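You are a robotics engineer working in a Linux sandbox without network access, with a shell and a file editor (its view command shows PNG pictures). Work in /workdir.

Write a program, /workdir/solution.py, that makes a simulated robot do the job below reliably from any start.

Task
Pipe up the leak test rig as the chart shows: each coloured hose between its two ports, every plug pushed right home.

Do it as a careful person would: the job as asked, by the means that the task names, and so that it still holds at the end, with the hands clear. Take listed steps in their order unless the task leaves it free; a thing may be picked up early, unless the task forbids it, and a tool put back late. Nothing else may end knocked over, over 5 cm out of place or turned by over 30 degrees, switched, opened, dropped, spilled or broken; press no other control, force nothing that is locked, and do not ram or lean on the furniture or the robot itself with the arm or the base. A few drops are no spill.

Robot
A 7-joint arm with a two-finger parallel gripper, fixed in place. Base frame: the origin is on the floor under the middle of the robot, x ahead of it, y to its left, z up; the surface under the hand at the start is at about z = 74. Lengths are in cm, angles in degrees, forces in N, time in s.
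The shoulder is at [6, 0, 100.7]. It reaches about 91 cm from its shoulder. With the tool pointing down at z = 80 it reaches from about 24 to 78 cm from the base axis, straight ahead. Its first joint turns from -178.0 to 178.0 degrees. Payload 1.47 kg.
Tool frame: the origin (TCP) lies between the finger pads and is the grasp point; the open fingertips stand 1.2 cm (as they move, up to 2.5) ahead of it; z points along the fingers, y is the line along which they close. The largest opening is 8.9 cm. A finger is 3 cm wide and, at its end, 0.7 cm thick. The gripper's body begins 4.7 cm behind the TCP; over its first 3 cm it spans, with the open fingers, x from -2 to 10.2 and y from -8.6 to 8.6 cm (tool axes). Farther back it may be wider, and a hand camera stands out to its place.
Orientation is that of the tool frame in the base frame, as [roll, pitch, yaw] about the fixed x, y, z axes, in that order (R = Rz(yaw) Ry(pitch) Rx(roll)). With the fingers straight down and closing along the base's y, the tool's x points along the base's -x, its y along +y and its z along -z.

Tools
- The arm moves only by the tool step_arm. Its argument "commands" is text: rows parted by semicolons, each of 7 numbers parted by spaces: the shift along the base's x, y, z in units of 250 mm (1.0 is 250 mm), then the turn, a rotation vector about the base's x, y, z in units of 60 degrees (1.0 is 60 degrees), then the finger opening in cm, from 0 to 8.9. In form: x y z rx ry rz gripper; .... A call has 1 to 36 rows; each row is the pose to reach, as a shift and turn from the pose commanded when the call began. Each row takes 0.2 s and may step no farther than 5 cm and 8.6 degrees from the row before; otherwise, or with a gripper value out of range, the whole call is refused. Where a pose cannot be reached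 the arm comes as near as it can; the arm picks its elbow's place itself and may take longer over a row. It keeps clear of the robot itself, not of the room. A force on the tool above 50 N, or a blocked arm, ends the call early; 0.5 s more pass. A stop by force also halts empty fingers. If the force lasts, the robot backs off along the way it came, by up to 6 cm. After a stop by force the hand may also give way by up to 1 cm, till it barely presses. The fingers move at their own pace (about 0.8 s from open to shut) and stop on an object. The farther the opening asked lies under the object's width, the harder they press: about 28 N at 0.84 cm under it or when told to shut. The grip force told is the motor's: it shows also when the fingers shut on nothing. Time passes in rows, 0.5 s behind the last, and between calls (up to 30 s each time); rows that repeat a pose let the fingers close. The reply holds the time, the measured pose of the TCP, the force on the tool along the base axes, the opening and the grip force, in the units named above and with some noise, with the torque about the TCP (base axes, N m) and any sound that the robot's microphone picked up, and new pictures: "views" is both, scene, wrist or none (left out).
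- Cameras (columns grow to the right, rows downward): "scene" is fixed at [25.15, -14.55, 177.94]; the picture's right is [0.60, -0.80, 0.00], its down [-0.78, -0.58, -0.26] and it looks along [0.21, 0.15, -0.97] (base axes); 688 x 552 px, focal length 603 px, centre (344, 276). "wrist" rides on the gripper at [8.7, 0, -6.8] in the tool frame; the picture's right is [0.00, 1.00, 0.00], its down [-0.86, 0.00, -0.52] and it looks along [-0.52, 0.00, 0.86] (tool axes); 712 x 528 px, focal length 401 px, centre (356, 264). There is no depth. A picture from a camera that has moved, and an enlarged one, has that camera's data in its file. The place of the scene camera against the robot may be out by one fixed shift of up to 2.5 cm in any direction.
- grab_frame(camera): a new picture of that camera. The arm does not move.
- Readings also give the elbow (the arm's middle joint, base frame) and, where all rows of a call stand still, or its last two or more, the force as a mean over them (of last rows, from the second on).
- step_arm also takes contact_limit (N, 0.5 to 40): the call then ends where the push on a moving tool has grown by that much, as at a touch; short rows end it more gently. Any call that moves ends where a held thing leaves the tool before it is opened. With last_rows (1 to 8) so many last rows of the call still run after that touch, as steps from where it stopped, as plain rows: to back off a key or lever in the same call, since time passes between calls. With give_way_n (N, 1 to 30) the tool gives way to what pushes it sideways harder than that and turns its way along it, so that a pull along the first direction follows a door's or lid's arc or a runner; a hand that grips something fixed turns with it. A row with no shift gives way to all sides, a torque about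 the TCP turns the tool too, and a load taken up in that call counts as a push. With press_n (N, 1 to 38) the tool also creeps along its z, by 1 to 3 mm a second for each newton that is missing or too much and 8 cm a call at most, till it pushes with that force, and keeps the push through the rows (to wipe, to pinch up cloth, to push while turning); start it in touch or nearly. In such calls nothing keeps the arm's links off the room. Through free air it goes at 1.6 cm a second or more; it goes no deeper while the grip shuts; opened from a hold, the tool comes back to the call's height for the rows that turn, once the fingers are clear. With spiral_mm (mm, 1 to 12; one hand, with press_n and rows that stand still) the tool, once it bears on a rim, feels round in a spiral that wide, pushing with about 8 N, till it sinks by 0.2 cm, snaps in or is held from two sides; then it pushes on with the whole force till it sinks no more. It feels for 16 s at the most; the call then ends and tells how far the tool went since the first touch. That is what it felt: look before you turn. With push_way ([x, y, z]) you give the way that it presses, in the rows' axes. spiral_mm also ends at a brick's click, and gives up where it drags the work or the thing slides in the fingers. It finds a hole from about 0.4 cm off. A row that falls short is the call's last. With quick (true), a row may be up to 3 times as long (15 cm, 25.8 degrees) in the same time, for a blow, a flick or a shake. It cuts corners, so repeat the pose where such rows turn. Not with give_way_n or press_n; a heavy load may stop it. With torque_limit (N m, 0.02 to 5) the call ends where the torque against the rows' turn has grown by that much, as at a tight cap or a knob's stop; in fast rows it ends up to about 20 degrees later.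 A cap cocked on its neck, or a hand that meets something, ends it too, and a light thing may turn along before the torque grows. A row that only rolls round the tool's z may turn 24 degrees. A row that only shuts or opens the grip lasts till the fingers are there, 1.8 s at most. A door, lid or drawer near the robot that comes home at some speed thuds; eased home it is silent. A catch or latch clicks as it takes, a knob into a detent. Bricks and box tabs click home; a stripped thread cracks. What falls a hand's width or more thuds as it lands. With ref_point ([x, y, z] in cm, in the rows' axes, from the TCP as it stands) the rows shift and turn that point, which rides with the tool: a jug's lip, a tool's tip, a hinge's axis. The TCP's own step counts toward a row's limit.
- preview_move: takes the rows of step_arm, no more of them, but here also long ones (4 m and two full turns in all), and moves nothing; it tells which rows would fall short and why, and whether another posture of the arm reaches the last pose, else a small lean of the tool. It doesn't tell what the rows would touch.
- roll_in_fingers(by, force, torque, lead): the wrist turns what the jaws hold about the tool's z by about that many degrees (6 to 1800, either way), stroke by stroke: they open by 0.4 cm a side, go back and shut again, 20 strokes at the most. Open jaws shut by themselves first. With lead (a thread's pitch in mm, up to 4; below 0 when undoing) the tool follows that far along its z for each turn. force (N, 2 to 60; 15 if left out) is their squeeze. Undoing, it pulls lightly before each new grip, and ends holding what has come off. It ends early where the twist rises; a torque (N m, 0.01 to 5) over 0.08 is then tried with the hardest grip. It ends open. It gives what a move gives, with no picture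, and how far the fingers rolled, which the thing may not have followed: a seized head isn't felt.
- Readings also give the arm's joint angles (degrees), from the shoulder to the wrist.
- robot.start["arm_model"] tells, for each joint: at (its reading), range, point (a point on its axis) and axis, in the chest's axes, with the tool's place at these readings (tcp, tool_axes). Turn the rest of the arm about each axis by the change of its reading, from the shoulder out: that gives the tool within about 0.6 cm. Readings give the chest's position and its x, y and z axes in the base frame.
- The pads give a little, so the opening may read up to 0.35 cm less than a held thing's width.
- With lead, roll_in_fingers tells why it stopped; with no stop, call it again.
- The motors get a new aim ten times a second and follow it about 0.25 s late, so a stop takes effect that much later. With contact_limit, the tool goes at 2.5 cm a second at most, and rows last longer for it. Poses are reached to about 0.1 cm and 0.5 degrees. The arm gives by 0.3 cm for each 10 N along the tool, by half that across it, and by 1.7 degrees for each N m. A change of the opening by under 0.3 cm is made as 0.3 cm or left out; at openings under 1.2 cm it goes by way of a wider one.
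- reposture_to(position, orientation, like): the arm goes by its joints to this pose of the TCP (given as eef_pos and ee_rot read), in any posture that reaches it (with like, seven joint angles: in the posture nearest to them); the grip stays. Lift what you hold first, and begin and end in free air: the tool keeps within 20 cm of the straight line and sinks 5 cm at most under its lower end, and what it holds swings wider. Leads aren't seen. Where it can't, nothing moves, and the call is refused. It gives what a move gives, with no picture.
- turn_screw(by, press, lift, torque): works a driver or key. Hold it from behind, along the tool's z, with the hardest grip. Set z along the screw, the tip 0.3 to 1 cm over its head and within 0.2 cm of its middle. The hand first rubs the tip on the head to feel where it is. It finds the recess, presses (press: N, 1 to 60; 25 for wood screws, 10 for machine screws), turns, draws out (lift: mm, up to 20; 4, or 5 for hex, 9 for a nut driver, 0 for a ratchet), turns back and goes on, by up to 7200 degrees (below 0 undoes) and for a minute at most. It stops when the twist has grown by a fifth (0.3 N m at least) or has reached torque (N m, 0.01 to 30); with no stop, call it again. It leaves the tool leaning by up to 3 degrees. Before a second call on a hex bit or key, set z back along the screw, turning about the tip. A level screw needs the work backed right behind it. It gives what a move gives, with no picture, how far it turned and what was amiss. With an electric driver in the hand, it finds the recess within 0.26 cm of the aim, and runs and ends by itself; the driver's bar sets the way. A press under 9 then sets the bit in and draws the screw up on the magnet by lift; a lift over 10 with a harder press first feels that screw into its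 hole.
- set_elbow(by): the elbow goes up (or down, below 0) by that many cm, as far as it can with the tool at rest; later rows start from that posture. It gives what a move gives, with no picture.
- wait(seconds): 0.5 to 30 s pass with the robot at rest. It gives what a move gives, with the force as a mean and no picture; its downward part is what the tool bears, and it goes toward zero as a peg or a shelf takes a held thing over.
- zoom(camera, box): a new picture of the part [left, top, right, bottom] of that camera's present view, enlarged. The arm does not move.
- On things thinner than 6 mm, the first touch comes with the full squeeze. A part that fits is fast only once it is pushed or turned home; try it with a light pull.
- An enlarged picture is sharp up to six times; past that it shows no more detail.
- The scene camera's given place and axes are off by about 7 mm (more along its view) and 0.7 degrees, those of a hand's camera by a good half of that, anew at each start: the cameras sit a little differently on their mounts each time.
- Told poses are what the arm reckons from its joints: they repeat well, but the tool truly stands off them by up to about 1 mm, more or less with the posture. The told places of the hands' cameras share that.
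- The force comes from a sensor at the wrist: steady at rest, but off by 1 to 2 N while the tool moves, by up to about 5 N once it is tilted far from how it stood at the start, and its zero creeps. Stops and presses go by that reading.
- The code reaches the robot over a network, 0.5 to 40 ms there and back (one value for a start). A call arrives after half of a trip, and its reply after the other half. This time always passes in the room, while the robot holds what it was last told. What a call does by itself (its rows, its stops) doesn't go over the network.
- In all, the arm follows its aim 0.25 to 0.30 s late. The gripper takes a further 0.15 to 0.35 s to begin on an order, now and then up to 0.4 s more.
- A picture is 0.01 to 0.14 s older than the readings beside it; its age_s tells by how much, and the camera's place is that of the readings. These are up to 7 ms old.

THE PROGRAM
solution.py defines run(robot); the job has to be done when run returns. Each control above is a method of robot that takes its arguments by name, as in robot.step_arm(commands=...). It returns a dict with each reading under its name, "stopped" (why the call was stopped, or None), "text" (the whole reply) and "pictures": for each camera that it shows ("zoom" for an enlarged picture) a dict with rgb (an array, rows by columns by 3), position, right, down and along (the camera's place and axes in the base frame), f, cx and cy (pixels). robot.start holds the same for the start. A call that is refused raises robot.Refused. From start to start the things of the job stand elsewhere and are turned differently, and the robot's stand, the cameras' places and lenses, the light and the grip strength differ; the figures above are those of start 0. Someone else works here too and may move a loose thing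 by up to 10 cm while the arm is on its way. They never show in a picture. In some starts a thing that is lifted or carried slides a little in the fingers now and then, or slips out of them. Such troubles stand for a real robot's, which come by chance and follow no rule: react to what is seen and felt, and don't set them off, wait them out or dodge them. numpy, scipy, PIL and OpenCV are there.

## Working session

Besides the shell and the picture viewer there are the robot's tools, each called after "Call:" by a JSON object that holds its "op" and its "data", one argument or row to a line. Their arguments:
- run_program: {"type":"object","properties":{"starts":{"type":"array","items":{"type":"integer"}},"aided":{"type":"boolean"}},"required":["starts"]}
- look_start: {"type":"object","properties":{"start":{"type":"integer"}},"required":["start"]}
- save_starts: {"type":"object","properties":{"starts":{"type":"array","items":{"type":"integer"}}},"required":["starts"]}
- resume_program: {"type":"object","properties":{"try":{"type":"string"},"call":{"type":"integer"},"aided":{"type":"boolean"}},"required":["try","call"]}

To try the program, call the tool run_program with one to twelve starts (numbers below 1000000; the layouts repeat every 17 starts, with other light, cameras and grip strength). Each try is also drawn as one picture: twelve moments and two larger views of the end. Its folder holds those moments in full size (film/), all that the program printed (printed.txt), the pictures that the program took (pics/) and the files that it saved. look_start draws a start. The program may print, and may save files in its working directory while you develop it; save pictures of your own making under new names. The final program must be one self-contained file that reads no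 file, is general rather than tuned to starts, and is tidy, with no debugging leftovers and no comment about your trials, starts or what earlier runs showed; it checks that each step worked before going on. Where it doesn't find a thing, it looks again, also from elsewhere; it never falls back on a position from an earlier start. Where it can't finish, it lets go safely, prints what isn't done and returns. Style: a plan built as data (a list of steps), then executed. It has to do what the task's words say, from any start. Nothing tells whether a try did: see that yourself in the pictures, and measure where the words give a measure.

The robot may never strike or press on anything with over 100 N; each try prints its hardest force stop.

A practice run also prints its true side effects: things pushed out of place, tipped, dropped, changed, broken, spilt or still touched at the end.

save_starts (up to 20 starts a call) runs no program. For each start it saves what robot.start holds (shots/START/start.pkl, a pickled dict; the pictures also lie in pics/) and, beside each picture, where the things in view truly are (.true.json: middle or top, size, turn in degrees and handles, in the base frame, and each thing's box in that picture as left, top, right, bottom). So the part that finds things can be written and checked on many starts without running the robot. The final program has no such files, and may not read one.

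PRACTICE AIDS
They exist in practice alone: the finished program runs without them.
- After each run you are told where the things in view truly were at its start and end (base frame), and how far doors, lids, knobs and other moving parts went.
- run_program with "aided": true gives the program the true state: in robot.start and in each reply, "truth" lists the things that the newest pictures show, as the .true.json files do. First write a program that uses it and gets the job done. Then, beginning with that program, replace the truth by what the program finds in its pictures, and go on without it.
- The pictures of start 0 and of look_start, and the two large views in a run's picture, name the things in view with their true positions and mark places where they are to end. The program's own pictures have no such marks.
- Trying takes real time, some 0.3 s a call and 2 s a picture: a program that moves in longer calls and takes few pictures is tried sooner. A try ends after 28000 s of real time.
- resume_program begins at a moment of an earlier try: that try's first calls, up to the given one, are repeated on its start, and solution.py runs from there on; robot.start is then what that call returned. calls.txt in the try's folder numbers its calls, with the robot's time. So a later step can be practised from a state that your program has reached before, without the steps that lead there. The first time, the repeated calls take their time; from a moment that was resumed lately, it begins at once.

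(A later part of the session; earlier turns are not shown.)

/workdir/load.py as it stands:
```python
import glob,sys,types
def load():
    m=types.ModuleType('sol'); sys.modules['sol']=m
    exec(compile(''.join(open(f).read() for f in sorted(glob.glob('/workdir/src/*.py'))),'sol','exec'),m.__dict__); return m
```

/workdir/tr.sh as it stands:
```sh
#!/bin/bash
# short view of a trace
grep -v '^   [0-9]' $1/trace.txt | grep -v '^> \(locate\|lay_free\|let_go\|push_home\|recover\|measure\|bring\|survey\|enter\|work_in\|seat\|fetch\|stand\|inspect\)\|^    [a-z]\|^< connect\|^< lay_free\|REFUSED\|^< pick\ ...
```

Call:
{"op": "run_program", "data": {
  "starts": [0,6,8,15],
  "aided": true
}}

```text
start 0: the program ran to its end; ended at 1550 s after 1176 calls; force stops 3, the hardest at 55 N; side effects: none; picture: runs/026_start0/film.png
truly, at the start (base frame, cm): blue air hose middle [39.6, 20.5, 74.5]; blue hose plug middle [30.5, 18.1, 74.7], turned -86.0 degrees; blue hose plug middle [30.8, 13.9, 74.7], turned -86.0 degrees; red air hose middle [41.1, -21.4, 74.3]; red hose plug middle [30.4, -19.5, 74.7], turned -64.0 degrees; red hose plug middle [32.2, -23.2, 74.7], turned -64.0 degrees; yellow air hose middle [44.0, 37.6, 74.3]; yellow hose plug middle [34.8, 43.2, 74.7], turned -110.0 degrees; yellow hose plug middle [33.4, 39.2, 74.7], turned -110.0 degrees; green air hose middle [51.8, 21.7, 74.3]; green hose plug middle [41.1, 22.8, 74.8], turned -85.0 degrees; green hose plug middle [41.5, 18.6, 74.8], turned -85.0 degrees; white air hose middle [43.6, -37.8, 74.3]; white hose plug middle [34.4, -32.3, 74.7], turned -109.0 degrees; white hose plug middle [33.0, -36.3, 74.7], turned -109.0 degrees
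truly, at the end (base frame, cm): blue air hose middle [55.1, 14.3, 84.3]; blue hose plug middle [46.7, 12.6, 79.2], turned -180.0 degrees; blue hose plug middle [55.5, 7.8, 79.6], turned -162.0 degrees; red air hose middle [52.9, 4.1, 82.6]; red hose plug middle [55.5, 2.8, 79.6], turned -115.0 degrees; red hose plug middle [45.7, -0.4, 79.2], turned -7.0 degrees; yellow air hose middle [53.8, 5.9, 84.5]; yellow hose plug middle [55.5, -2.2, 79.6], turned -51.0 degrees; yellow hose plug middle [45.7, 6.6, 79.2], turned -100.0 degrees; green air hose middle [39.8, -16.6, 77.1]; green hose plug middle [34.5, -27.0, 74.8], turned -37.0 degrees; green hose plug middle [41.2, -21.7, 76.4], turned -41.0 degrees; white air hose middle [44.4, -0.3, 81.4]; white hose plug middle [39.5, 2.5, 74.8], turned -2.0 degrees
connect yellow B: the plug cannot be reached
connect yellow B: the plug slipped out
connect yellow B: the plug slipped out
connect yellow B: the fingers did not shut on the plug alone
connect yellow B: the fingers did not shut on the plug alone
connect red OPEN: the plug slipped out
connect red OPEN: the plug slipped out
connect white D: the plug cannot be reached
connect green SENSE: the hand was stopped while carrying
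connect green SENSE: the plug fell out of the bore
WATCHDOG
filled 7 {} clock 1550.3 calls 1176 real 2502

start 6: the program ran to its end; ended at 1701 s after 1264 calls; force stops 0; side effects: white hose a is still touched; picture: runs/026_start6/film.png
truly, at the start (base frame, cm): blue air hose middle [40.9, 14.4, 74.3]; blue hose plug middle [30.2, 15.9, 74.7], turned -87.0 degrees; blue hose plug middle [30.4, 11.7, 74.7], turned -87.0 degrees; red air hose middle [39.0, -30.6, 74.3]; red hose plug middle [28.9, -26.9, 74.7], turned -98.0 degrees; red hose plug middle [28.2, -31.1, 74.7], turned -98.0 degrees; yellow air hose middle [37.8, 22.4, 74.3]; yellow hose plug middle [27.3, 25.0, 74.7], turned -92.0 degrees; yellow hose plug middle [27.2, 20.8, 74.7], turned -92.0 degrees; green air hose middle [50.3, 27.3, 74.3]; green hose plug middle [39.9, 30.2, 74.7], turned -95.0 degrees; green hose plug middle [39.6, 26.0, 74.7], turned -95.0 degrees; white air hose middle [47.1, -39.5, 74.3]; white hose plug middle [37.3, -43.9, 74.7], turned -54.0 degrees; white hose plug middle [39.8, -47.3, 74.7], turned -54.0 degrees; hose chart middle [70.9, -5.8, 87.3], turned -80.0 degrees
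truly, at the end (base frame, cm): blue air hose middle [45.6, 0.0, 83.3]; blue hose plug middle [50.5, 2.8, 79.6], turned 112.0 degrees; blue hose plug middle [41.7, 7.6, 79.2], turned -173.0 degrees; red air hose middle [46.3, -1.6, 88.9]; red hose plug middle [50.5, -2.2, 79.6], turned 156.0 degrees; red hose plug middle [40.7, -5.4, 79.2], turned 168.0 degrees; yellow air hose middle [48.5, 0.0, 87.5]; yellow hose plug middle [50.5, -7.2, 79.6], turned 152.0 degrees; yellow hose plug middle [40.7, 1.6, 79.2], turned -171.0 degrees; green air hose middle [44.5, -14.5, 81.6]; green hose plug middle [50.5, -12.2, 79.6], turned -65.0 degrees; green hose plug middle [40.7, -22.2, 79.2], turned -169.0 degrees; white air hose middle [41.1, -18.7, 84.7]; white hose plug middle [50.5, -17.2, 79.6], turned 172.0 degrees; white hose plug middle [40.7, -17.7, 79.2], turned -153.0 degrees; hose chart middle [70.9, -5.8, 87.3], turned -80.0 degrees
connect blue IN: the fingers did not shut on the plug alone
connect blue IN: the plug slipped out
connect blue IN: the plug cannot be reached
connect red A: the plug slipped out
connect red A: the fingers did not shut on the plug alone
connect red A: the fingers did not shut on the plug alone
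connect yellow B: the plug cannot be reached
connect yellow B: the arm cannot get there
connect green SENSE: the plug slipped out
connect green SENSE: the plug slipped out
connect green C: something is under the fingers
connect green C: the plug does not lie fit for a grasp
connect white FILL: no loose white plug was found
connect white FILL: no loose white plug was found
connect white FILL: no loose white plug was found
WATCHDOG
filled 10 {} clock 1700.8 calls 1255 real 2501

start 8: the program ran to its end; ended at 1504 s after 1236 calls; force stops 1, the hardest at 50 N; side effects: blue hose a is still touched; picture: runs/026_start8/film.png
truly, at the start (base frame, cm): blue air hose middle [29.8, 65.6, 75.2]; blue hose plug middle [26.0, 60.4, 74.7], turned -40.0 degrees; blue hose plug middle [29.2, 57.6, 74.7], turned -41.0 degrees; red air hose middle [68.2, 30.3, 75.0]; red hose plug middle [60.1, 24.5, 74.9], turned 116.0 degrees; red hose plug middle [61.2, 22.2, 74.7], turned 144.0 degrees; yellow air hose middle [22.5, 72.5, 74.5]; yellow hose plug middle [11.7, 69.8, 74.8], turned -65.0 degrees; yellow hose plug middle [14.5, 65.5, 75.2], turned -63.0 degrees; green air hose middle [18.0, 68.2, 74.5]; green hose plug middle [14.0, 58.7, 74.7], turned -11.0 degrees; green hose plug middle [17.2, 57.3, 74.7], turned -12.0 degrees; white air hose middle [66.7, 23.0, 74.9]; white hose plug middle [66.1, 12.5, 74.8], turned 8.0 degrees; white hose plug middle [69.5, 12.7, 74.8], turned 4.0 degrees; hose chart middle [50.5, 65.2, 87.3], turned -41.0 degrees
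truly, at the end (base frame, cm): blue air hose middle [31.5, 46.1, 85.5]; blue hose plug middle [31.2, 48.8, 84.5], turned -36.0 degrees; blue hose plug middle [39.7, 54.6, 79.6], turned -162.0 degrees; red air hose middle [38.2, 45.6, 84.5]; red hose plug middle [44.3, 48.3, 79.6], turned 173.0 degrees; red hose plug middle [39.7, 39.1, 79.2], turned 34.0 degrees; yellow air hose middle [40.2, 49.2, 82.6]; yellow hose plug middle [47.8, 44.8, 79.6], turned -10.0 degrees; yellow hose plug middle [34.7, 44.1, 79.2], turned 49.0 degrees; green air hose middle [49.3, 34.9, 88.5]; green hose plug middle [51.5, 27.3, 79.2], turned 58.0 degrees; green hose plug middle [51.4, 41.2, 79.6], turned -102.0 degrees; white air hose middle [55.3, 32.6, 84.2]; white hose plug middle [48.4, 30.4, 79.2], turned -113.0 degrees; white hose plug middle [54.9, 37.7, 79.6], turned 64.0 degrees; hose chart middle [50.5, 65.2, 87.3], turned -41.0 degrees
connect blue IN: no loose blue plug was found
connect blue IN: no loose blue plug was found
connect blue IN: no loose blue plug was found
connect blue IN: the plug fell out of the bore
connect blue IN: the plug is no longer where it was seen
connect blue IN: the fingers did not shut on the plug alone
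connect blue IN: the plug slipped out
connect blue IN: the plug slipped out
connect blue IN: no loose blue plug was found
connect blue IN: no loose blue plug was found
connect blue IN: no loose blue plug was found
connect blue IN: the plug slipped out
WATCHDOG
filled 8 {} clock 1504.5 calls 1186 real 2500

start 15: the program ran to its end; ended at 1529 s after 1263 calls; force stops 0; side effects: none; picture: runs/026_start15/film.png
truly, at the start (base frame, cm): blue air hose middle [30.2, 42.1, 74.3]; blue hose plug middle [26.3, 32.6, 74.7], turned -20.0 degrees; blue hose plug middle [30.2, 31.1, 74.7], turned -20.0 degrees; red air hose middle [76.7, 20.0, 74.4]; red hose plug middle [66.3, 15.8, 74.8], turned -60.0 degrees; red hose plug middle [70.1, 11.8, 74.7], turned -54.0 degrees; yellow air hose middle [25.6, 72.7, 74.3]; yellow hose plug middle [19.5, 63.8, 74.7], turned -23.0 degrees; yellow hose plug middle [23.3, 62.2, 74.7], turned -23.0 degrees; green air hose middle [22.8, 53.8, 74.3]; green hose plug middle [17.0, 44.7, 74.7], turned -20.0 degrees; green hose plug middle [20.9, 43.3, 74.7], turned -20.0 degrees; white air hose middle [66.8, 16.0, 74.3]; white hose plug middle [60.5, 7.2, 74.7], turned -24.0 degrees; white hose plug middle [64.4, 5.6, 74.7], turned -28.0 degrees
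truly, at the end (base frame, cm): blue air hose middle [44.3, 48.5, 83.2]; blue hose plug middle [38.3, 41.9, 79.2], turned -144.0 degrees; blue hose plug middle [47.9, 44.7, 79.6], turned -103.0 degrees; red air hose middle [45.5, 38.5, 87.0]; red hose plug middle [51.4, 41.2, 79.6], turned 58.0 degrees; red hose plug middle [46.7, 32.0, 79.2], turned 49.0 degrees; yellow air hose middle [48.7, 33.0, 84.9]; yellow hose plug middle [55.0, 37.7, 79.6], turned 73.0 degrees; yellow hose plug middle [41.8, 37.0, 79.2], turned -82.0 degrees; green air hose middle [53.7, 26.6, 84.7]; green hose plug middle [58.6, 20.2, 79.2], turned 113.0 degrees; green hose plug middle [58.5, 34.1, 79.6], turned 54.0 degrees; white air hose middle [54.4, 26.6, 84.7]; white hose plug middle [62.0, 30.6, 79.6], turned 57.0 degrees; white hose plug middle [55.5, 23.3, 79.2], turned 166.0 degrees
connect red OPEN: the fingers did not shut on the plug alone
connect white FILL: the plug slipped out
connect white D: the hand was stopped at the port
connect white D: no loose white plug was found
connect white D: no loose white plug was found
connect white D: no loose white plug was found
connect green C: the plug is no longer where it was seen
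connect green C: something is under the fingers
connect green C: the plug is no longer where it was seen
connect green C: the plug slipped out
All five hoses are piped up.
filled 10 {} clock 1529.5 calls 1263 real 2450
```

```bash
cd /workdir; for s in 0 6; do echo == $s; ./tr.sh runs/026_start$s 1500; done
```

```text
== 0
< survey [55.49 -2.11 74.03] -90.0 order ['blue', 'red', 'yellow', 'green', 'white'] mount[0.11 -0.49 -0.16][-0.06 0.09 -0.01]
AIR:; blue [-20.2 -25.2 0.9] az-86 dip1 s1.00 | blue [-16.0 -24.9 0.9] az-86 dip0 s1.00; pick a30 r0 k0 cost3.1; f0.0/1.00; f0.0/1.00; lean 180; [-0.43 -0.01 2.64] ang34.9 y-0.007 s0.70 err[-0.11 0.03 0.04] T4; enter 0.55>1.06 n9; in 1.50S n2; seat 1.51 w0.89 F22 n7
IN:; blue [-4.8 -15.2 1.9] az-114 dip43 s0.96; pick a30 r15 k-6 cost9.3; f0.1/1.00; f0.0/1.00; lean 180; [-0.49 -0.05 2.65] ang35.6 y-0.056 s0.68 err[-0.08 0.11 0.11] T7; enter 0.52>1.03 n9; in 1.43S n2; seat 1.59 w0.89 F17 n8
OPEN:; red [17.3 -25.2 0.9] az-65 dip0 s1.00 | red [21.1 -23.4 0.9] az-65 dip-0 s1.00; pick a36 r0 k0 cost3.3; f0.0/1.00; f0.0/1.00; lean 200; [-0.32 0.01 2.86] ang40.2 y0.012 s0.69 err[-0.04 0.11 0.05] T3; enter 0.86>1.07 n10; in 1.49S n1; seat 1.52 w0.89 F22 n6
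A:; red [-7.8 -15.8 1.4] az-176 dip14 s0.89; pick a90 r0 k0 cost7.1; f0.0/1.00; f0.1/1.00; > put_down OPEN ; red [-9.7 -15.8 1.2] az179 dip21 s0.99; pick a36 r0 k0 cost9.5; f0.0/1.00; f0.0/1.00; [-0.49 0.01 3.03] ang40.4 y0.009 s0.70 err[0.01 -0.06 0.09] T5; enter 0.49>1.01 n9; in 1.46S n2; seat 1.55 w0.84 F15 n8
SHUT:; yellow [-41.4 -22.2 0.8] az-110 dip0 s1.00 | yellow [-45.4 -20.8 0.8] az-110 dip0 s1.00; pick a30 r10 k0 cost4.5; f0.0/1.00; f0.0/1.00; lean -20; [-0.63 0.01 2.67] ang38.2 y0.011 s0.64 err[-0.03 -0.00 0.06] T9; enter 0.40>0.89 n9; in 0.98 n4; seat 1.52 w0.92 F25 n10
B:; yellow [-9.9 -34.1 -4.6] az-90 dip65 s1.00; ! fetch the plug cannot be reached
B:; > unplug yellow SHUT 0 ; ! unplug the plug slipped out
SHUT:; yellow [-12.2 -19.7 1.6] az77 dip34 s1.00 | yellow [-15.6 12.8 2.0] az113 dip67 s0.83; pick a42 r-45 k0 cost5.3; f0.1/1.00; f0.1/1.00; lean 180; [-0.21 0.02 2.89] ang44.1 y0.017 s0.61 err[0.02 0.06 0.03] T4; enter 0.49>0.93 n9; in 1.02 n4; seat 1.75 w0.89 F28 n13
B:; yellow [-14.0 -16.3 1.0] az-161 dip3 s0.99; pick a90 r0 k0 op1.6 sh2.9 cost4.4; f0.0/1.00; f0.1/0.90; > put_down SHUT ; yellow [-15.4 -16.0 0.9] az-172 dip2 s0.98; pick a105 r-10 k0 cost8.1; f0.0/1.00; f0.1/0.96; ! pick the plug slipped out; ! fetch the plug slipped out
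B:; yellow [-15.4 -16.0 1.0] az-172 dip1 s1.00; pick a90 r0 k12 op1.6 sh2.9 cost5.8; f0.0/1.00; f0.0/0.98; > put_down SHUT ; yellow [-15.6 -16.0 1.0] az-173 dip1 s0.98; pick a75 r0 k22 sh1.0 cost9.9; f0.0/1.00; f0.0/1.00; ! pick the fingers did not shut on the plug alone; ! fetch the fingers did not shut on the plug alone
B:; yellow [-15.6 -16.9 1.0] az-167 dip-0 s0.99; pick a90 r0 k0 op2.3 sh1.0 cost3.2; f0.0/1.00; f0.1/1.00; > put_down SHUT ; yellow [-15.7 -15.9 0.8] az-173 dip-0 s0.96; pick a120 r-10 k0 sh1.0 cost9.4; f0.0/0.97; f0.0/0.89; ! pick the fingers did not shut on the plug alone; ! fetch the fingers did not shut on the plug alone
B:; > unplug yellow SHUT 180 ; lean -20; [-0.54 0.01 2.82] ang33.7 y0.006 s0.57 err[-0.05 -0.02 0.03] T5; enter 0.52>0.99 n9; in 1.39S n1; seat 1.16 w0.96 F20 n8; > check_ports ; lift blue [-0.00 1.80] ('[0.01 -0.09 -0.03]', 0); lift blue [0.30 1.81] ('[0.11 -0.09 -0.03]', 2); lift red [0.20 0.53] ('[-6.19 2.51 -4.03]', 90); lift red [-0.20 0.82] ('[3.61 5.71 -3.63]', 90); lift yellow [0.80 1.98] ('[0.11 -0.09 0.57]', 2)
OPEN:; red [2.4 -16.5 1.0] az-28 dip6 s1.00 | red [-7.6 -6.2 1.9] az1 dip7 s0.85; pick a75 r0 k-12 sh1.0 cost7.8; f0.0/1.00; f0.0/1.00; > put_down None ; ! put_down the plug slipped out; ! fetch the plug slipped out
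OPEN:; red [10.8 -16.6 1.2] az-17 dip-7 s0.94; pick a75 r0 k-12 op2.3 sh1.0 cost7.3; f0.0/1.00; f0.0/1.00; > put_down None ; ! put_down the plug slipped out; ! fetch the plug slipped out
OPEN:; red [15.5 -16.3 1.2] az-17 dip-8 s1.00; pick a90 r0 k0 op1.6 sh2.9 cost7.9; f0.1/1.00; f0.0/0.84; > put_down None ; red [23.8 -23.0 1.1] az-30 dip-3 s1.00 | red [-1.2 -13.9 1.9] az69 dip-2 s1.00; pick a30 r0 k0 cost3.4; f0.0/1.00; f0.0/1.00; lean 200; [-0.48 0.00 2.75] ang33.6 y0.004 s0.66 err[-0.05 0.11 0.11] T4; enter 0.33>0.94 n8; in 1.07 n4; seat 1.61 w0.89 F27 n10
A:; red [5.9 -16.6 1.2] az-129 dip6 s0.99; pick a42 r-20 k0 cost4.9; f0.0/1.00; f0.0/1.00; lean -20; [-0.14 -0.01 3.01] ang44.7 y-0.016 s0.72 err[0.02 0.01 0.07] T5; enter 0.49>1.01 n9; in 1.46S n1; seat 1.52 w0.89 F20 n7
SHUT:; > unplug yellow SHUT -20 ; lean -20; [-0.41 -0.02 2.86] ang30.0 y-0.024 s0.68 err[-0.00 0.12 0.04] T3; enter 0.52>1.05 n9; in 1.48S n2; seat 1.47 w0.92 F15 n6
B:; yellow [1.0 -18.5 1.0] az-15 dip0 s1.00; pick a42 r0 k6 cost3.2; f0.0/1.00; f0.0/1.00; lean -20; [-0.26 0.09 2.93] ang44.8 y0.100 s0.69 err[-0.01 0.02 0.06] T6; enter 0.42>0.95 n9; in 1.04 n4; seat 1.56 w0.89 F22 n10
SENSE:; green [-21.9 -14.0 0.8] az-92 dip-0 s0.98 | green [-24.7 -14.5 0.9] az-82 dip-1 s0.98; pick a75 r0 k0 op2.3 cost3.6; f0.1/0.99; f0.0/0.96; > put_down None ; green [-26.7 -22.8 2.5] az-91 dip-7 s0.88; pick a36 r0 k0 cost1.2; f0.0/0.87; f0.0/0.86; [-0.22 -0.01 2.86] ang35.1 y-0.014 s0.70 err[-0.04 -0.04 0.04] T1; enter 0.50>1.05 n9; in 1.47S n1; seat 1.52 w0.89 F18 n7
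C:; green [3.0 -16.3 1.2] az175 dip3 s0.90; pick a42 r0 k0 cost7.2; f0.0/0.99; f0.1/0.98; lean -20; [-0.79 -0.02 3.25] ang41.7 y-0.022 s0.65 err[-0.07 0.01 0.03] T2; enter 0.10>0.94 n8; in 1.50S n3; seat 1.49 w0.92 F16 n7
FILL:; white [34.1 -22.6 0.8] az-109 dip0 s1.00 | white [30.1 -21.2 0.8] az-109 dip0 s1.00; pick a30 r0 k0 cost3.5; f0.0/1.00; f0.0/1.00; lean 200; [-0.44 0.01 2.69] ang31.7 y0.007 s0.59 err[-0.08 0.10 0.10] T2; enter 0.56>1.08 n9; in 1.44S n1; seat 1.53 w0.89 F15 n6
D:; white [11.4 -34.2 -5.0] az-76 dip69 s0.73; ! fetch the plug cannot be reached
D:; > unplug white FILL 0 ; lean 200; [-0.51 0.00 2.76] ang30.0 y-0.000 s0.00 err[-0.08 -0.10 0.01] T1; [-0.51 0.00 2.76] ang30.0 y-0.000 s0.00 err[-0.06 -0.14 0.03] T5; enter 0.54>0.96 n74; in 1.58S n2; seat 1.53 w0.89 F19 n6; > check_ports ; lift blue [-0.10 1.63] ('[0.01 -0.09 -0.03]', 0); lift blue [0.20 1.94] ('[0.01 -0.09 -0.03]', 2); lift red [-0.00 1.80] ('[0.01 -0.09 -0.03]', 1); lift red [0.10 2.06] ('[0.01 -0.09 -0.03]', 1); lift yellow [0.10 1.59] ('[0.01 -0.09 -0.03]', 1); lift yellow [0.10 2.07] ('[0.01 -0.09 -0.03]', 1); lift green [-0.20 0.67] ('[-7.19 11.61 -4.53]', 90); lift green [0.10 0.79] ('[-14.49 4.01 -3.63]', 44); lift white [0.20 1.35] ('[0.01 -0.09 -0.03]', 1)
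SENSE:; green [0.8 -14.6 2.0] az-116 dip48 s0.95; pick a30 r-30 k0 cost12.1; f0.0/0.97; f0.0/0.96; ! pick the fingers did not shut on the plug alone; ! fetch the fingers did not shut on the plug alone; > put_down None ; ! put_down the hand was stopped while carrying; ! recover the hand was stopped while carrying
SENSE:; green [-19.4 -18.6 1.2] az-29 dip-11 s0.98 | green [-7.7 -17.0 1.6] az-32 dip34 s0.94; pick a36 r-10 k0 cost7.8; f0.0/0.98; f0.0/0.99; lean 200; [-0.45 0.02 3.01] ang41.8 y0.023 s0.72 err[-0.02 0.07 0.06] T7; [-0.45 0.02 2.99] ang41.8 y0.026 s0.73 err[-0.07 0.02 0.04] T1; [-0.48 0.02 3.03] ang41.4 y0.028 s0.73 err[-0.04 0.08 0.05] T0; enter 0.11>0.42 n88; in 0.50 n6; ! seat the plug fell out of the bore
SENSE:; green [24.9 -21.0 0.9] az-49 dip-5 s0.99; pick a75 r0 k0 cost5.5; 

== 6
< survey [50.38 -7.29 73.96] -90.1 order ['blue', 'red', 'yellow', 'green', 'white'] mount[-0.20 0.20 0.41][-0.06 0.33 0.47]
AIR:; blue [-18.9 -20.2 1.0] az-87 dip-0 s1.00 | blue [-23.1 -20.4 1.0] az-87 dip-0 s1.00; pick a36 r10 k0 cost4.0; f0.0/1.00; f0.0/1.00; [-0.60 -0.02 2.94] ang39.5 y-0.023 s0.63 err[0.02 -0.09 -0.05] T2; enter 0.09>0.51 n8; in 1.48S n4; seat 1.53 w0.92 F21 n7
IN:; blue [-1.8 -15.9 1.1] az5 dip2 s0.92; pick a120 r0 k0 cost8.7; f0.0/1.00; f0.2/0.96; ! pick the fingers did not shut on the plug alone; ! fetch the fingers did not shut on the plug alone
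IN:; blue [-1.9 -16.0 1.1] az7 dip1 s0.96; pick a120 r0 k0 cost13.0; f0.1/1.00; f0.2/0.88; ! pick the plug slipped out; ! fetch the plug slipped out
IN:; blue [-2.0 -16.1 1.1] az6 dip2 s1.00; ! fetch the plug cannot be reached
IN:; > unplug blue AIR 0 ; lean 180; [-0.62 -0.01 2.79] ang31.0 y-0.013 s0.73 err[0.05 -0.09 0.02] T1; enter 0.56>1.07 n9; in 1.48S n1; seat 1.52 w0.92 F16 n6
IN:; blue [-19.9 -11.2 1.1] az-107 dip6 s0.99; pick a75 r10 k0 sh1.0 cost1.8; f0.0/1.00; f0.0/1.00; > put_down AIR ; blue [-29.3 -13.4 0.9] az-134 dip2 s0.95; pick a36 r10 k-6 cost3.4; f0.0/1.00; f0.0/1.00; lean 180; [-0.54 -0.08 2.94] ang38.3 y-0.091 s0.69 err[0.01 0.01 0.01] T6; enter 0.85>1.03 n10; in 1.22 n4; seat 1.59 w0.92 F21 n9
OPEN:; red [19.7 -21.7 0.9] az-99 dip0 s1.00 | red [23.9 -22.3 0.9] az-98 dip-0 s1.00; pick a30 r0 k0 cost3.5; f0.0/1.00; f0.0/1.00; [-0.68 0.00 2.75] ang34.7 y0.002 s0.69 err[0.05 0.13 -0.10] T1; enter 0.58>0.90 n9; in 0.96 n4; seat 1.63 w0.92 F18 n9
A:; red [-1.7 -15.7 1.5] az-30 dip28 s0.85; pick a75 r-10 k-22 cost9.7; f0.0/1.00; f0.0/1.00; > put_down OPEN ; red [14.3 -16.3 1.0] az24 dip8 s0.88; pick a90 r10 k0 cost1.4; f0.0/1.00; f0.0/1.00; > put_down OPEN ; red [12.2 -16.2 1.0] az21 dip2 s1.00; pick a105 r20 k0 op2.3 cost5.6; f0.0/1.00; f0.1/1.00; ! pick the plug slipped out; ! fetch the plug slipped out
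A:; red [12.5 -17.5 1.0] az18 dip-0 s1.00; pick a90 r-10 k0 op2.3 cost1.6; f0.0/1.00; f0.0/1.00; > put_down OPEN ; red [13.8 -18.3 0.9] az14 dip-0 s1.00; pick a105 r10 k0 cost2.1; f0.0/1.00; f0.1/0.96; > put_down OPEN ; red [13.7 -16.1 0.8] az21 dip-0 s0.81; pick a105 r10 k0 sh1.0 cost9.8; f0.0/0.98; f0.0/0.96; ! pick the fingers did not shut on the plug alone; ! fetch the fingers did not shut on the plug alone
A:; red [13.8 -16.2 1.0] az21 dip0 s1.00; pick a120 r20 k12 cost6.5; f0.1/0.99; f0.1/0.91; ! pick the fingers did not shut on the plug alone; ! fetch the fingers did not shut on the plug alone
A:; > unplug red OPEN -20 ; lean 160; [-0.94 -0.03 3.04] ang21.4 y-0.029 s0.67 err[-0.12 -0.22 -0.05] T10; enter 0.50>1.05 n9; in 1.08 n4; seat 1.50 w0.92 F18 n9
A:; red [-0.9 -16.8 1.1] az-93 dip16 s1.00; pick a60 r-10 k0 sh1.0 cost2.5; f0.0/1.00; f0.0/1.00; > put_down OPEN ; red [16.7 -19.5 1.2] az-71 dip19 s1.00; pick a30 r-10 k0 cost0.2; f0.0/1.00; f0.0/1.00; [-0.60 -0.03 2.64] ang40.1 y-0.036 s0.66 err[0.02 -0.07 0.02] T11; enter 0.57>1.11 n9; in 1.19 n4; seat 1.56 w0.88 F19 n9
SHUT:; yellow [-31.3 -20.6 0.9] az-117 dip0 s1.00 | yellow [-28.2 -22.4 0.9] az-119 dip1 s1.00; pick a30 r10 k0 cost6.2; f0.0/1.00; f0.0/1.00; [-0.65 -0.00 2.75] ang33.8 y-0.003 s0.65 err[-0.05 -0.14 0.06] T5; enter 0.85>0.97 n10; in 1.07 n4; seat 1.57 w0.92 F25 n8
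B:; yellow [-9.7 -33.6 -4.1] az-103 dip68 s1.03; ! fetch the plug cannot be reached
B:; > unplug yellow SHUT 0 ; lean 180; [-0.53 -0.00 2.74] ang31.4 y-0.005 s0.67 err[-0.04 0.00 -0.05] T1; enter 0.50>1.03 n9; in 1.45S n1; seat 1.53 w0.88 F16 n6
B:; yellow [-6.0 -14.5 2.3] az-104 dip53 s0.99; pick a30 r-30 k-6 cost9.9; ! pick the arm cannot get there; ! fetch the arm cannot get there
B:; yellow [-6.0 -14.6 2.2] az-97 dip60 s0.92; pick a42 r-45 k-12 cost9.1; f0.0/1.00; f0.0/1.00; lean -20; [-0.25 -0.11 2.99] ang44.5 y-0.121 s0.69 err[-0.09 -0.09 0.00] T8; enter 0.55>1.09 n9; in 1.47S n1; seat 1.44 w0.92 F21 n7
SENSE:; green [-37.4 -10.7 0.9] az-94 dip-0 s1.00 | green [-33.2 -11.0 0.9] az-94 dip0 s0.99; pick a75 r10 k0 cost2.9; f0.0/1.00; f0.0/0.97; ! pick the plug slipped out; ! fetch the plug slipped out
SENSE:; green [-37.4 -10.8 0.9] az-98 dip-1 s0.99 | green [-33.4 -11.4 0.9] az-99 dip-0 s0.99; pick a105 r0 k0 cost2.4; f0.0/1.00; f0.0/0.96; ! pick the plug slipped out; ! fetch the plug slipped out
SENSE:; green [-37.4 -11.0 1.0] az-101 dip-0 s1.00 | green [-33.6 -11.7 1.0] az-104 dip-0 s0.99; pick a105 r0 k0 cost2.6; f0.0/1.00; f0.1/0.96; > put_down None ; green [-35.9 -17.5 0.9] az-144 dip-1 s1.00 | green [-38.8 -14.0 0.9] az-147 dip-0 s0.99; pick a42 r0 k0 cost2.7; f0.0/0.98; f0.0/0.97; [-0.17 0.01 2.93] ang45.9 y0.013 s0.67 err[-0.01 -0.12 -0.02] T4; enter 0.49>1.02 n9; in 1.42S n1; seat 1.52 w0.92 F19 n7
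C:; green [11.6 -33.4 -1.6] az-77 dip47 s0.88; pick a90 r-30 k-12 cost2.4; f0.0/0.95; f0.1/0.83; ! pick something is under the fingers; ! fetch something is under the fingers
C:; green [11.7 -33.5 -1.5] az-76 dip44 s0.92; pick a105 r-45 k0 sh1.0 cost3.6; f0.1/0.85; f0.2/0.64; > put_down SENSE ; green [19.4 -18.7 1.1] az-5 dip17 s0.99; pick a75 r0 k0 cost0.0; f0.0/1.00; f0.0/0.99; > put_down SENSE ; green [20.9 -16.3 1.2] az8 dip19 s0.97; pick a75 r0 k0 cost0.1; f0.0/0.99; f0.0/0.97; > put_down SENSE ; ! fetch the plug does not lie fit for a grasp
C:; > unplug green SENSE -20 ; lean 160; [-0.65 -0.01 2.76] ang30.8 y-0.010 s0.65 err[0.02 -0.10 -0.02] T1; enter 0.54>1.04 n9; in 1.46S n1; seat 1.54 w0.92 F20 n7
C:; green [14.0 -15.6 1.7] az-109 dip40 s0.99; pick a30 r-15 k0 cost5.9; f0.0/0.99; f0.0/0.99; [-0.07 0.00 2.22] ang44.4 y0.004 s0.70 err[-0.03 -0.08 0.03] T14; enter 0.58>1.06 n9; in 1.12 n4; seat 1.51 w0.88 F19 n9
FILL:; white [40.1 -10.8 0.9] az-55 dip-1 s1.00 | white [36.7 -13.2 0.9] az-55 dip-1 s1.00; pick a42 r10 k0 cost5.6; f0.0/1.00; f0.0/1.00; lean 160; [-0.37 0.02 3.04] ang40.4 y0.018 s0.64 err[0.03 0.03 0.01] T1; enter 0.52>0.85 n9; in 0.93 n4; seat 1.61 w0.88 F24 n10
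D:; white [6.8 -20.7 1.2] az-166 dip19 s0.86; pick a30 r-20 k0 cost1.4; f0.1/1.00; f0.0/0.98; [-0.43 -0.01 2.82] ang36.1 y-0.010 s0.60 err[-0.03 -0.17 0.04] T6; enter 0.51>1.07 n9; in 1.45S n1; seat 1.52 w0.88 F20 n7; > check_ports ; lift blue [-0.00 1.94] ('[0.11 0.09 0.04]', 0); lift blue [0.20 1.81] ('[0.11 0.08 0.04]', 0); lift red [-0.00 2.13] ('[0.12 0.09 0.04]', 0); lift red [0.10 1.95] ('[0.12 0.08 0.04]', 1); lift yellow [-0.00 1.82] ('[0.11 0.08 0.04]', 0); lift yellow [-0.00 1.55] ('[0.12 0.09 0.04]', 1); lift green [0.20 2.00] ('[0.14 0.08 0.04]', 2); lift green [-0.00 1.72] ('[0.13 0.09 0.04]', 0); lift white [-0.20 0.95] ('[9.93 0.58 0.44]', 0); lift white [0.20 1.82] ('[0.13 0.09 0.04]', 0)
FILL:; ! locate no loose white plug was found; ! fetch no loose white plug was found
FILL:; ! locate no loose white plug was found; ! fetch no loose white plug was found
FILL:; ! locate no loose white plug was found; ! fetch no loose white plug was found
FILL:; > unplug white D -20 ; lean 160; [-0.50 -0.01 2.60] ang30.0 y-0.008 s0.57 err[0.07 0.11 0.13] T1; enter 0.46>0.96 n18; in 1.38S n3; seat 1.54 w0.88 F21 n7
D:; white [7.2 -19.6 1.0] az168 dip-4 s0.97; pick a30 r0 k0 cost1.6; f0.0/1.00; f0.0/1.00; [-0.46 -0.01 2.91] ang36.7 y-0.006 s0.63 err[-0.02 -0.21 -0.01] T8; enter 0.56>1.03 n27; in 1.47S n2; seat 1.52 w0.88 F19 n7; 
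```

```bash
cd /workdir; for s in 8 15; do echo == $s; ./tr.sh runs/026_start$s 1800; done
```

```text
== 8
< survey [47.89 44.83 73.98] -45.0 order ['yellow', 'green', 'white', 'red', 'blue'] mount[0.26 -0.18 0.13][0.35 0.13 -0.18]
SHUT:; yellow [-43.3 -7.9 0.9] az-110 dip3 s1.00 | yellow [-38.3 -8.9 1.4] az-108 dip2 s1.00; pick a75 r-10 k0 cost2.9; f0.0/1.00; f0.0/1.00; > put_down None ; yellow [-41.9 -14.0 0.9] az-137 dip2 s1.00 | yellow [-37.9 -16.1 0.9] az-130 dip5 s1.00; pick a30 r10 k0 cost3.3; f0.1/1.00; f0.0/1.00; [-0.61 0.00 2.72] ang31.0 y0.000 s0.71 err[0.02 -0.00 -0.03] T2; enter 0.49>1.01 n9; in 1.49S n2; seat 1.41 w0.93 F20 n7
B:; yellow [-1.8 -20.0 0.8] az-6 dip6 s0.98; pick a36 r0 k0 cost1.4; f0.0/1.00; f0.0/1.00; [-0.24 0.00 2.85] ang37.7 y0.005 s0.70 err[0.05 0.01 -0.01] T1; enter 0.49>1.03 n9; in 1.52S n3; seat 1.51 w0.88 F19 n9
SENSE:; green [-36.4 -17.9 1.2] az-113 dip-8 s0.99 | green [-33.1 -18.6 1.0] az-83 dip1 s0.96; pick a90 r0 k0 sh1.0 cost2.0; f0.0/1.00; f0.0/1.00; > put_down None ; green [-32.9 -22.8 0.8] az-98 dip-1 s0.98 | green [-36.1 -20.8 1.0] az-130 dip-3 s0.97; pick a36 r10 k0 cost4.0; f0.0/0.98; f0.0/0.96; lean 180; [-0.35 0.01 2.86] ang38.9 y0.006 s0.75 err[-0.08 0.04 0.01] T3; enter 0.50>1.01 n9; in 1.44S n1; seat 1.52 w0.93 F21 n7
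C:; green [18.9 -14.6 2.4] az-119 dip71 s0.74; pick a36 r15 k0 cost2.5; f0.0/1.00; f0.0/1.00; [-0.34 -0.02 2.81] ang37.6 y-0.022 s0.72 err[-0.01 0.03 -0.01] T2; enter 0.51>1.01 n9; in 1.46S n2; seat 1.52 w0.88 F20 n9
FILL:; white [38.0 -7.5 0.9] az-42 dip-0 s1.00 | white [35.8 -10.0 0.9] az-37 dip1 s1.00; pick a36 r10 k0 cost3.8; f0.0/1.00; f0.0/0.99; lean 180; [-0.37 0.01 2.89] ang36.1 y0.012 s0.62 err[-0.09 0.14 0.06] T2; enter 0.49>1.00 n9; in 1.46S n2; seat 1.46 w0.93 F18 n7
D:; white [9.5 -17.7 1.1] az-165 dip17 s0.94; pick a36 r-32 k0 cost2.8; f0.0/1.00; f0.1/1.00; [-0.34 -0.00 2.97] ang36.3 y-0.000 s0.00 err[0.02 -0.02 -0.14] T3; enter 0.67>1.01 n10; in 1.22 n4; seat 1.58 w0.93 F24 n12
OPEN:; red [27.8 -13.3 0.9] az-139 dip1 s0.99 | red [24.3 -7.8 0.9] az-152 dip4 s0.98; pick a90 r0 k0 cost1.3; f0.0/1.00; f0.0/1.00; > put_down None ; red [24.0 -19.8 0.8] az-154 dip-0 s1.00 | red [23.0 -8.0 0.8] az173 dip0 s1.00; pick a30 r10 k0 cost1.3; f0.0/1.00; f0.0/1.00; lean -20; [-0.83 0.01 2.83] ang31.3 y0.006 s0.73 err[0.02 0.03 -0.01] T2; enter 0.50>1.02 n9; in 1.48S n1; seat 1.49 w0.93 F20 n7
A:; red [3.4 -19.4 0.9] az-11 dip8 s0.88; pick a36 r10 k0 cost1.4; f0.0/1.00; f0.0/1.00; lean 180; [-0.32 0.01 2.88] ang39.4 y0.010 s0.65 err[-0.02 0.07 0.02] T4; enter 0.44>0.96 n9; in 1.49S n2; seat 1.49 w0.93 F19 n9
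AIR:; blue [-22.3 -4.2 1.0] az-85 dip0 s0.99 | blue [-26.5 -4.6 1.0] az-84 dip-0 s0.98; pick a90 r0 k0 sh1.0 cost1.8; f0.0/1.00; f0.0/1.00; > put_down None ; blue [-17.3 -17.6 0.9] az-57 dip-0 s1.00 | blue [-24.1 -22.8 0.8] az-90 dip1 s1.00; pick a30 r0 k0 cost3.8; f0.1/1.00; f0.0/1.00; lean 180; [-0.76 0.00 2.27] ang31.5 y0.006 s0.75 err[-0.01 0.11 -0.05] T0; enter 0.53>1.05 n9; in 1.07 n4; seat 1.56 w0.93 F21 n10
IN:; ! locate no loose blue plug was found; ! fetch no loose blue plug was found
IN:; ! locate no loose blue plug was found; ! fetch no loose blue plug was found
IN:; ! locate no loose blue plug was found; ! fetch no loose blue plug was found
IN:; > unplug blue AIR -20 ; lean 160; [-0.35 -0.01 2.64] ang31.2 y-0.007 s0.75 err[-0.03 0.08 -0.05] T1; enter 0.49>1.05 n9; in 1.51S n2; seat 1.45 w0.95 F17 n7
IN:; blue [-23.2 -21.0 1.0] az-177 dip1 s0.85; pick a30 r10 k0 cost4.6; f0.0/1.00; f0.2/1.00; lean 180; [-0.22 0.28 3.36] ang46.8 y0.314 s0.58 err[-0.14 0.04 0.02] T25; [-0.28 0.26 3.34] ang47.8 y0.290 s0.55 err[-0.08 0.01 0.09] T11; enter 0.87>1.82 n103; in 1.85 n4; ! seat the plug fell out of the bore
IN:; blue [-13.1 -10.8 5.4] az-43 dip64 s0.80; pick a30 r-30 k0 cost6.2; f0.2/0.03; ! pick the plug is no longer where it was seen; ! fetch the plug is no longer where it was seen
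IN:; blue [-12.7 -9.3 5.2] az-20 dip63 s0.78; pick a30 r15 k0 cost4.9; f0.0/0.91; f0.4/0.87; ! pick the fingers did not shut on the plug alone; ! fetch the fingers did not shut on the plug alone; > put_down AIR 
IN:; blue [-13.3 -17.1 1.0] az111 dip16 s0.89; pick a42 r32 k0 cost6.0; f0.1/1.00; f0.1/0.99; ! pick the plug slipped out; ! fetch the plug slipped out
IN:; > unplug blue AIR 160 ; lean 240; [-0.61 0.01 2.89] ang30.7 y0.007 s0.78 err[0.07 0.03 0.01] T1; enter 0.61>1.09 n10; in 1.56S n1; seat 1.41 w0.95 F16 n7
IN:; blue [-8.5 -15.6 1.3] az-166 dip24 s0.89; pick a36 r-45 k6 cost7.6; f0.0/1.00; f0.1/1.00; lean 180; [-0.25 0.00 2.87] ang35.8 y0.000 s0.00 err[0.01 0.02 -0.05] T5; enter 0.31>0.74 n9; in 1.05 n4; ! seat the plug did not snap in; > put_down AIR ; ! put_down the plug slipped out; ! recover the plug slipped out
IN:; ! locate no loose blue plug was found; ! fetch no loose blue plug was found
IN:; ! locate no loose blue plug was found; ! fetch no loose blue plug was found
IN:; ! locate no loose blue plug was found; ! fetch no loose blue plug was found
IN:; > unplug blue AIR 160 ; ! lay_free_end the plug slipped out
AIR:; blue [-34.6 -0.4 1.4] az-153 dip36 s0.99; pick a30 r-10 k0 cost2.8; f0.1/0.96; f0.1/0.95; lean 180; 

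== 15
< survey [54.90 37.72 73.93] -45.1 order ['blue', 'red', 'yellow', 'green', 'white'] mount[-0.11 0.11 -0.27][-0.29 0.28 -0.11]
AIR:; blue [-16.6 -24.0 0.9] az-65 dip-0 s1.00 | blue [-12.8 -22.2 0.9] az-65 dip-0 s1.00; pick a36 r-10 k0 cost3.7; f0.0/1.00; f0.0/1.00; lean 180; [-0.58 0.00 3.01] ang40.7 y0.003 s0.70 err[-0.09 0.14 -0.07] T4; enter 0.52>1.06 n9; in 1.44S n2; seat 1.58 w0.93 F16 n8
IN:; blue [-15.6 -22.5 1.0] az-151 dip9 s0.99; pick a30 r-10 k0 cost0.6; f0.0/1.00; f0.0/1.00; lean 180; [-0.42 -0.00 2.78] ang32.9 y-0.002 s0.77 err[0.00 -0.05 -0.09] T2; enter 0.52>1.06 n9; in 1.54S n3; seat 1.51 w0.89 F16 n8
OPEN:; red [23.7 -7.4 1.4] az-105 dip4 s1.00 | red [29.1 -7.6 1.4] az-99 dip1 s1.00; pick a75 r32 k0 cost1.5; f0.3/1.00; f0.2/1.00; ! pick the fingers did not shut on the plug alone; ! fetch the fingers did not shut on the plug alone
OPEN:; red [29.0 -7.5 0.5] az-98 dip-6 s1.00 | red [23.7 -7.4 0.5] az-101 dip1 s1.00; pick a120 r0 k0 op2.3 cost3.8; f0.1/0.96; f0.1/0.96; > put_down None ; red [34.3 -18.2 0.9] az-52 dip0 s1.00 | red [26.8 -22.8 0.9] az-68 dip-1 s1.00; pick a36 r10 k0 cost2.7; f0.0/1.00; f0.0/1.00; [-0.63 -0.01 3.13] ang36.4 y-0.013 s0.71 err[-0.09 0.10 -0.09] T1; enter 0.52>1.06 n9; in 1.49S n1; seat 1.53 w0.93 F20 n7
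A:; red [-5.4 -33.4 -1.7] az-81 dip50 s0.87; pick a30 r-15 k-12 cost5.5; f0.1/1.00; f0.0/1.00; [-0.57 -0.11 3.03] ang35.6 y-0.118 s0.69 err[-0.10 0.02 0.03] T9; enter 0.47>0.97 n9; in 1.46S n2; seat 1.51 w0.93 F20 n9
SHUT:; yellow [-43.5 -6.8 0.9] az-68 dip-0 s1.00 | yellow [-39.7 -5.2 0.9] az-68 dip0 s1.00; pick a90 r0 k-12 sh1.0 cost4.1; f0.0/1.00; f0.0/1.00; > put_down None ; yellow [-41.9 -13.4 0.9] az-136 dip3 s1.00 | yellow [-43.9 -1.4 0.9] az159 dip1 s1.00; pick a36 r-10 k0 cost4.9; f0.0/0.99; f0.1/0.98; lean 240; [-0.34 -0.01 2.83] ang43.1 y-0.013 s0.75 err[-0.01 0.02 -0.00] T9; enter 0.55>1.06 n9; in 1.49S n1; seat 1.52 w0.89 F16 n7
B:; yellow [-3.7 -12.7 3.2] az-102 dip71 s1.00; pick a30 r0 k0 cost7.3; f0.0/1.00; f0.0/1.00; [-0.26 -0.02 2.74] ang44.3 y-0.028 s0.65 err[-0.06 -0.04 0.00] T14; enter 0.49>1.01 n9; in 1.40S n3; seat 1.60 w0.93 F19 n9
SENSE:; green [-27.9 -20.3 1.0] az-63 dip1 s0.98 | green [-31.6 -22.2 1.0] az-64 dip0 s0.98; pick a36 r10 k0 cost3.9; f0.0/0.94; f0.1/0.99; lean 200; [-0.45 -0.00 3.06] ang40.1 y-0.001 s0.68 err[0.03 -0.03 -0.05] T5; enter 0.51>1.08 n9; in 1.51S n1; seat 1.54 w0.93 F19 n7
C:; green [19.2 -33.4 -1.6] az-101 dip47 s0.97; pick a30 r0 k0 cost0.3; f0.1/0.99; f0.0/0.97; [-0.63 0.01 2.87] ang35.5 y0.015 s0.70 err[-0.09 0.09 -0.06] T5; enter 0.44>0.96 n9; in 1.48S n2; seat 1.51 w0.93 F15 n8
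FILL:; white [25.9 -17.4 0.8] az-68 dip-0 s0.93 | white [29.5 -16.2 0.8] az-71 dip-0 s0.93; pick a42 r0 k0 cost9.0; f0.0/1.00; f0.0/1.00; ! pick the plug slipped out; ! fetch the plug slipped out
FILL:; white [29.4 -16.2 0.8] az-71 dip-1 s0.97 | white [25.9 -17.6 0.9] az-68 dip-0 s0.93; pick a42 r0 k6 cost9.5; f0.0/1.00; f0.1/1.00; lean -80; [-0.10 0.02 2.90] ang42.5 y0.020 s0.70 err[-0.02 -0.06 -0.01] T2; enter 0.54>1.02 n9; in 1.51S n3; seat 1.52 w0.93 F15 n8
D:; white [6.3 -15.6 1.7] az-52 dip36 s0.75; pick a42 r20 k-6 cost6.6; f0.1/0.70; f0.0/0.75; lean -20; [-0.11 -0.00 2.91] ang42.1 y-0.000 s0.00 err[-0.28 0.12 0.67] T13; [-0.11 -0.00 2.91] ang42.1 y-0.000 s0.00 err[-0.35 0.13 0.56] T14; [-0.11 -0.00 2.91] ang42.1 y-0.000 s0.00 err[-0.32 0.25 0.55] T15; [-0.11 -0.00 2.91] ang42.1 y-0.000 s0.00 err[-0.33 0.29 0.60] T18; [-0.11 -0.00 2.91] ang42.1 y-0.000 s0.00 err[-0.30 0.35 0.61] T21; ! enter the hand was stopped at the port
D:; ! locate no loose white plug was found; ! fetch no loose white plug was found
D:; ! locate no loose white plug was found; ! fetch no loose white plug was found
D:; ! locate no loose white plug was found; ! fetch no loose white plug was found
D:; > unplug white FILL 0 ; lean 200; [-0.50 -0.00 2.76] ang30.0 y-0.000 s0.00 err[0.03 0.01 -0.08] T0; enter 0.52>1.07 n9; in 1.48S n4; seat 1.53 w0.89 F19 n9; > check_ports ; lift blue [-0.00 1.91] ('[0.05 -0.11 0.07]', 0); lift blue [0.10 1.98] ('[0.08 -0.10 0.07]', 0); lift red [-0.00 2.16] ('[0.03 -0.06 0.07]', 0); lift red [0.10 2.25] ('[0.01 -0.08 0.07]', 0); lift yellow [0.10 2.10] ('[0.05 -0.04 0.07]', 0); lift yellow [-0.00 1.93] ('[0.10 -0.02 0.07]', 0); lift green [-0.30 0.70] ('[-15.44 6.82 -4.33]', 91); lift green [-0.20 0.62] ('[-15.33 -7.18 -4.73]', 91); lift white [0.20 1.47] ('[0.04 -0.07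 0.07]', 1)
SENSE:; green [-0.8 -15.9 1.1] az167 dip2 s0.88 | green [-0.2 -18.1 1.1] az-161 dip4 s0.88; pick a90 r0 k0 op1.6 sh2.9 cost4.9; f0.1/0.90; f0.2/1.00; > put_down None ; green [-2.9 -22.4 1.0] az-167 dip0 s1.00 | green [-3.5 -16.8 1.1] az142 dip3 s0.99; pick a30 r-10 k0 cost3.0; f0.0/1.00; f0.0/0.99; [-0.80 -0.01 2.86] ang31.0 y-0.015 s0.75 err[0.05 -0.02 -0.01] T2; enter 0.53>1.02 n9; in 1.49S n2; seat 1.52 w0.89 F17 n8
C:; green [14.2 -16.6 1.4] az-1 dip23 s0.78; pick a30 r20 k0 cost9.3; f0.8/0.91; ! pick the plug is no longer where it was seen; ! fetch the plug is no longer where it was seen
C:; green [14.8 -16.7 1.1] az-28 dip19 s0.76; pick a36 r20 k0 cost10.6; f0.5/0.80; f1.3/0.84; ! pick something is under the fingers; ! fetch something is under the fingers
C:; green [15.3 -15.5 1.4] az-49 dip30 s0.77; pick a36 r20 k-6 cost10.9; f0.0/0.55; ! pick the plug is no longer where it was seen; ! fetch the plug is no longer where it was seen
C:; > unplug green SENSE -60 ; lean 20; [-0.45 0.00 2.86] ang29.9 y-0.000 s0.00 err[0.44 -0.11 -0.10] T5; [-1.08 0.02 3.11] ang27.6 y0.020 s0.59 err[-0.27 0.17 -0.09] T5; enter 0.49>1.03 n40; in 1.07 n4; seat 1.56 w0.93 F22 n10
C:; green [18.1 -20.7 0.9] az-139 dip1 s0.98; pick a36 r0 k0 cost0.7; f0.0/0.97; f0.0/0.98; ! pick the plug slipped out; ! fetch the plug slipped out
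C:; green [19.4 -19.9 0.5] az-145 dip-1 s1.00; pick a42 r0 k0 cost4.3; f0.1/0.98; f0.0/0.99; lean -20; [-0.24 -0.01 2.88] ang42.5 y-0.009 s0.70 err[-0.00 0.02 -0.01] T1; enter 0.49>0.98 n9; in 1.48S n2; seat 1.55 w0.93 F19 n9
D:; white [4.6 -15.3 1.6] az-136 dip36 s0.74; pick a30 r0 k0 cost9.3; f0.1/0.88; f0.0/0.86; [-0.42 -0.04 2.91] ang38.8 y-0.045 s0.61 err[0.03 0.03 -0.00] T9; enter 0.50>1.04 n9; in 1.52S n3; seat 1.52 w0.93 F18 n9; > check_ports ; lift blue [-0.10 1.64] ('[0.05 -0.11 0.07]', 0); lift blue [0.10 1.91] ('[0.08 -0.10 0.07]', 0); lift red [-0.00 2.05] ('[0.03 -0.06 0.07]', 0); lift red [0.10 1.88] ('[0.01 -0.08 0.07]', 0); lift yellow [0.10 2.07] ('[0.05 -0.04 0.07]', 0); lift yellow [-0.00 1.84] ('[0.10 -0.02 0.07]', 0); lift green [0.10 1.79] ('[0.06 0.02 0.07]', 1); lift green [-0.00 1.73] ('[0.07 -0.08 0.07]', 1); lift white [0.30 1.70] ('[0.04 -0.03 0.07]', 0); lift white [-0.30 1.31] ('[0.14 -0.07 0.07]', 1); 
```

```bash
cd /workdir; cat seg.py; cat sheet.py | head -50; grep -n '^< locate red' runs/026_start15/trace.txt | head -3 | cut -c1-260; grep -n '^< locate green' runs/026_start15/trace.txt | tail -2 | cut -c1-260
```

```text
import sys,re,pickle,numpy as np
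from load import load; S=load()
run,port,k=sys.argv[1],sys.argv[2],int(sys.argv[3]); lim=int(sys.argv[4]) if len(sys.argv)>4 else 200
o,r,m=pickle.load(open(run+'/rig.pkl','rb')); rig=S.Rig(o,r)
L=open(run+'/trace.txt').read().split('\n')
idx=[i for i,l in enumerate(L) if l.startswith('> push_home '+port+' ')][k]
p0=None;n=0
for l in L[idx:]:
    if l.startswith('> let_go') or l.startswith('> recover') or n>lim: break
    n+=1
    mm=re.match(r'   (\d+) step_a (\d+) (\{.*?\})? ?([\d.]+) (\[.*?\]) (\[.*?\]) F (\[.*?\]) (?:M \[.*?\] )?op ([\d.]+) q \[.*?\](.*)',l)
    if mm:
        p=rig.local(np.array(eval(mm[5]))); F=np.array(eval(mm[7]))@rig.axes
        if p0 is None: p0=p
        print(mm[1],mm[2],' '.join(f'{x:.2f}' for x in p-p0),mm[6].replace(' ',''),'F',' '.join(f'{x:.0f}' for x in F),mm[8],mm[9].strip()[:40])
    else: print(l[:150])
import sys,pickle,cv2,numpy as np
def read(d):
    L=pickle.load(open(d+'/log.pkl','rb'))
    for x in L:
        if x['rgb'].ndim<3: x['rgb']=cv2.imdecode(x['rgb'],1)
    return L
def sheet(ims,out,cols=4,w=500):
    T=[]
    for im,tag in ims:
        h=int(w*0.78); s=min(w/im.shape[1],h/im.shape[0]); x=cv2.resize(im,None,fx=s,fy=s,interpolation=cv2.INTER_AREA)
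        t=np.zeros((h,w,3),np.uint8); t[:x.shape[0],:x.shape[1]]=x[:h,:w]; cv2.putText(t,str(tag),(5,20),0,0.6,(0,255,255),2); T.append(t)
    while len(T)%cols: T.append(np.zeros_like(T[0]))
    cv2.imwrite(out,np.vstack([np.hstack(T[i:i+cols]) for i in range(0,len(T),cols)]))
if __name__=='__main__':
    L=read(sys.argv[1]); a=sys.argv[2] if len(sys.argv)>2 else 'all'
    idx=range(len(L)) if a=='all' else [i for i,x in enumerate(L) if x.get('cam')=='scene'] if a=='scene' else [i for i,x in enumerate(L) if a[1:] in x['tag']] if a[0]=='=' else eval(a)
    cols=int(sys.argv[3]) if len(sys.argv)>3 else 4; w=int(sys.argv[4]) if len(sys.argv)>4 else 450
    sheet([(L[i]['rgb'][...,::-1].copy(),f"#{i} {L[i]['tag']}") for i in idx],'my/sheet.png',cols,w)
175:< locate red [23.7 -7.4 1.4] az-105 dip4 s1.00 err[0.05 -0.12 0.54] yaw-0 tilt86/88 | red [29.1 -7.6 1.4] az-99 dip1 s1.00 err[-0.04 -0.10 0.66] yaw0 tilt89/90
207:< locate red [29.0 -7.5 0.5] az-98 dip-6 s1.00 err[-0.10 0.08 -0.39] yaw1 tilt84/90 | red [23.7 -7.4 0.5] az-101 dip1 s1.00 err[-0.15 0.16 -0.36] yaw0 tilt89/88
237:< locate red [34.3 -18.2 0.9] az-52 dip0 s1.00 err[-0.06 -0.03 0.02] yaw-0 tilt90/90 | red [26.8 -22.8 0.9] az-68 dip-1 s1.00 err[-0.06 -0.00 0.06] yaw-0 tilt89/90
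1538:< locate green [18.1 -20.7 0.9] az-139 dip1 s0.98 err[-0.20 -0.08 0.06] yaw-1 tilt89/88
1572:< locate green [19.4 -19.9 0.5] az-145 dip-1 s1.00 err[-0.09 0.05 -0.38] yaw0 tilt89/90
```

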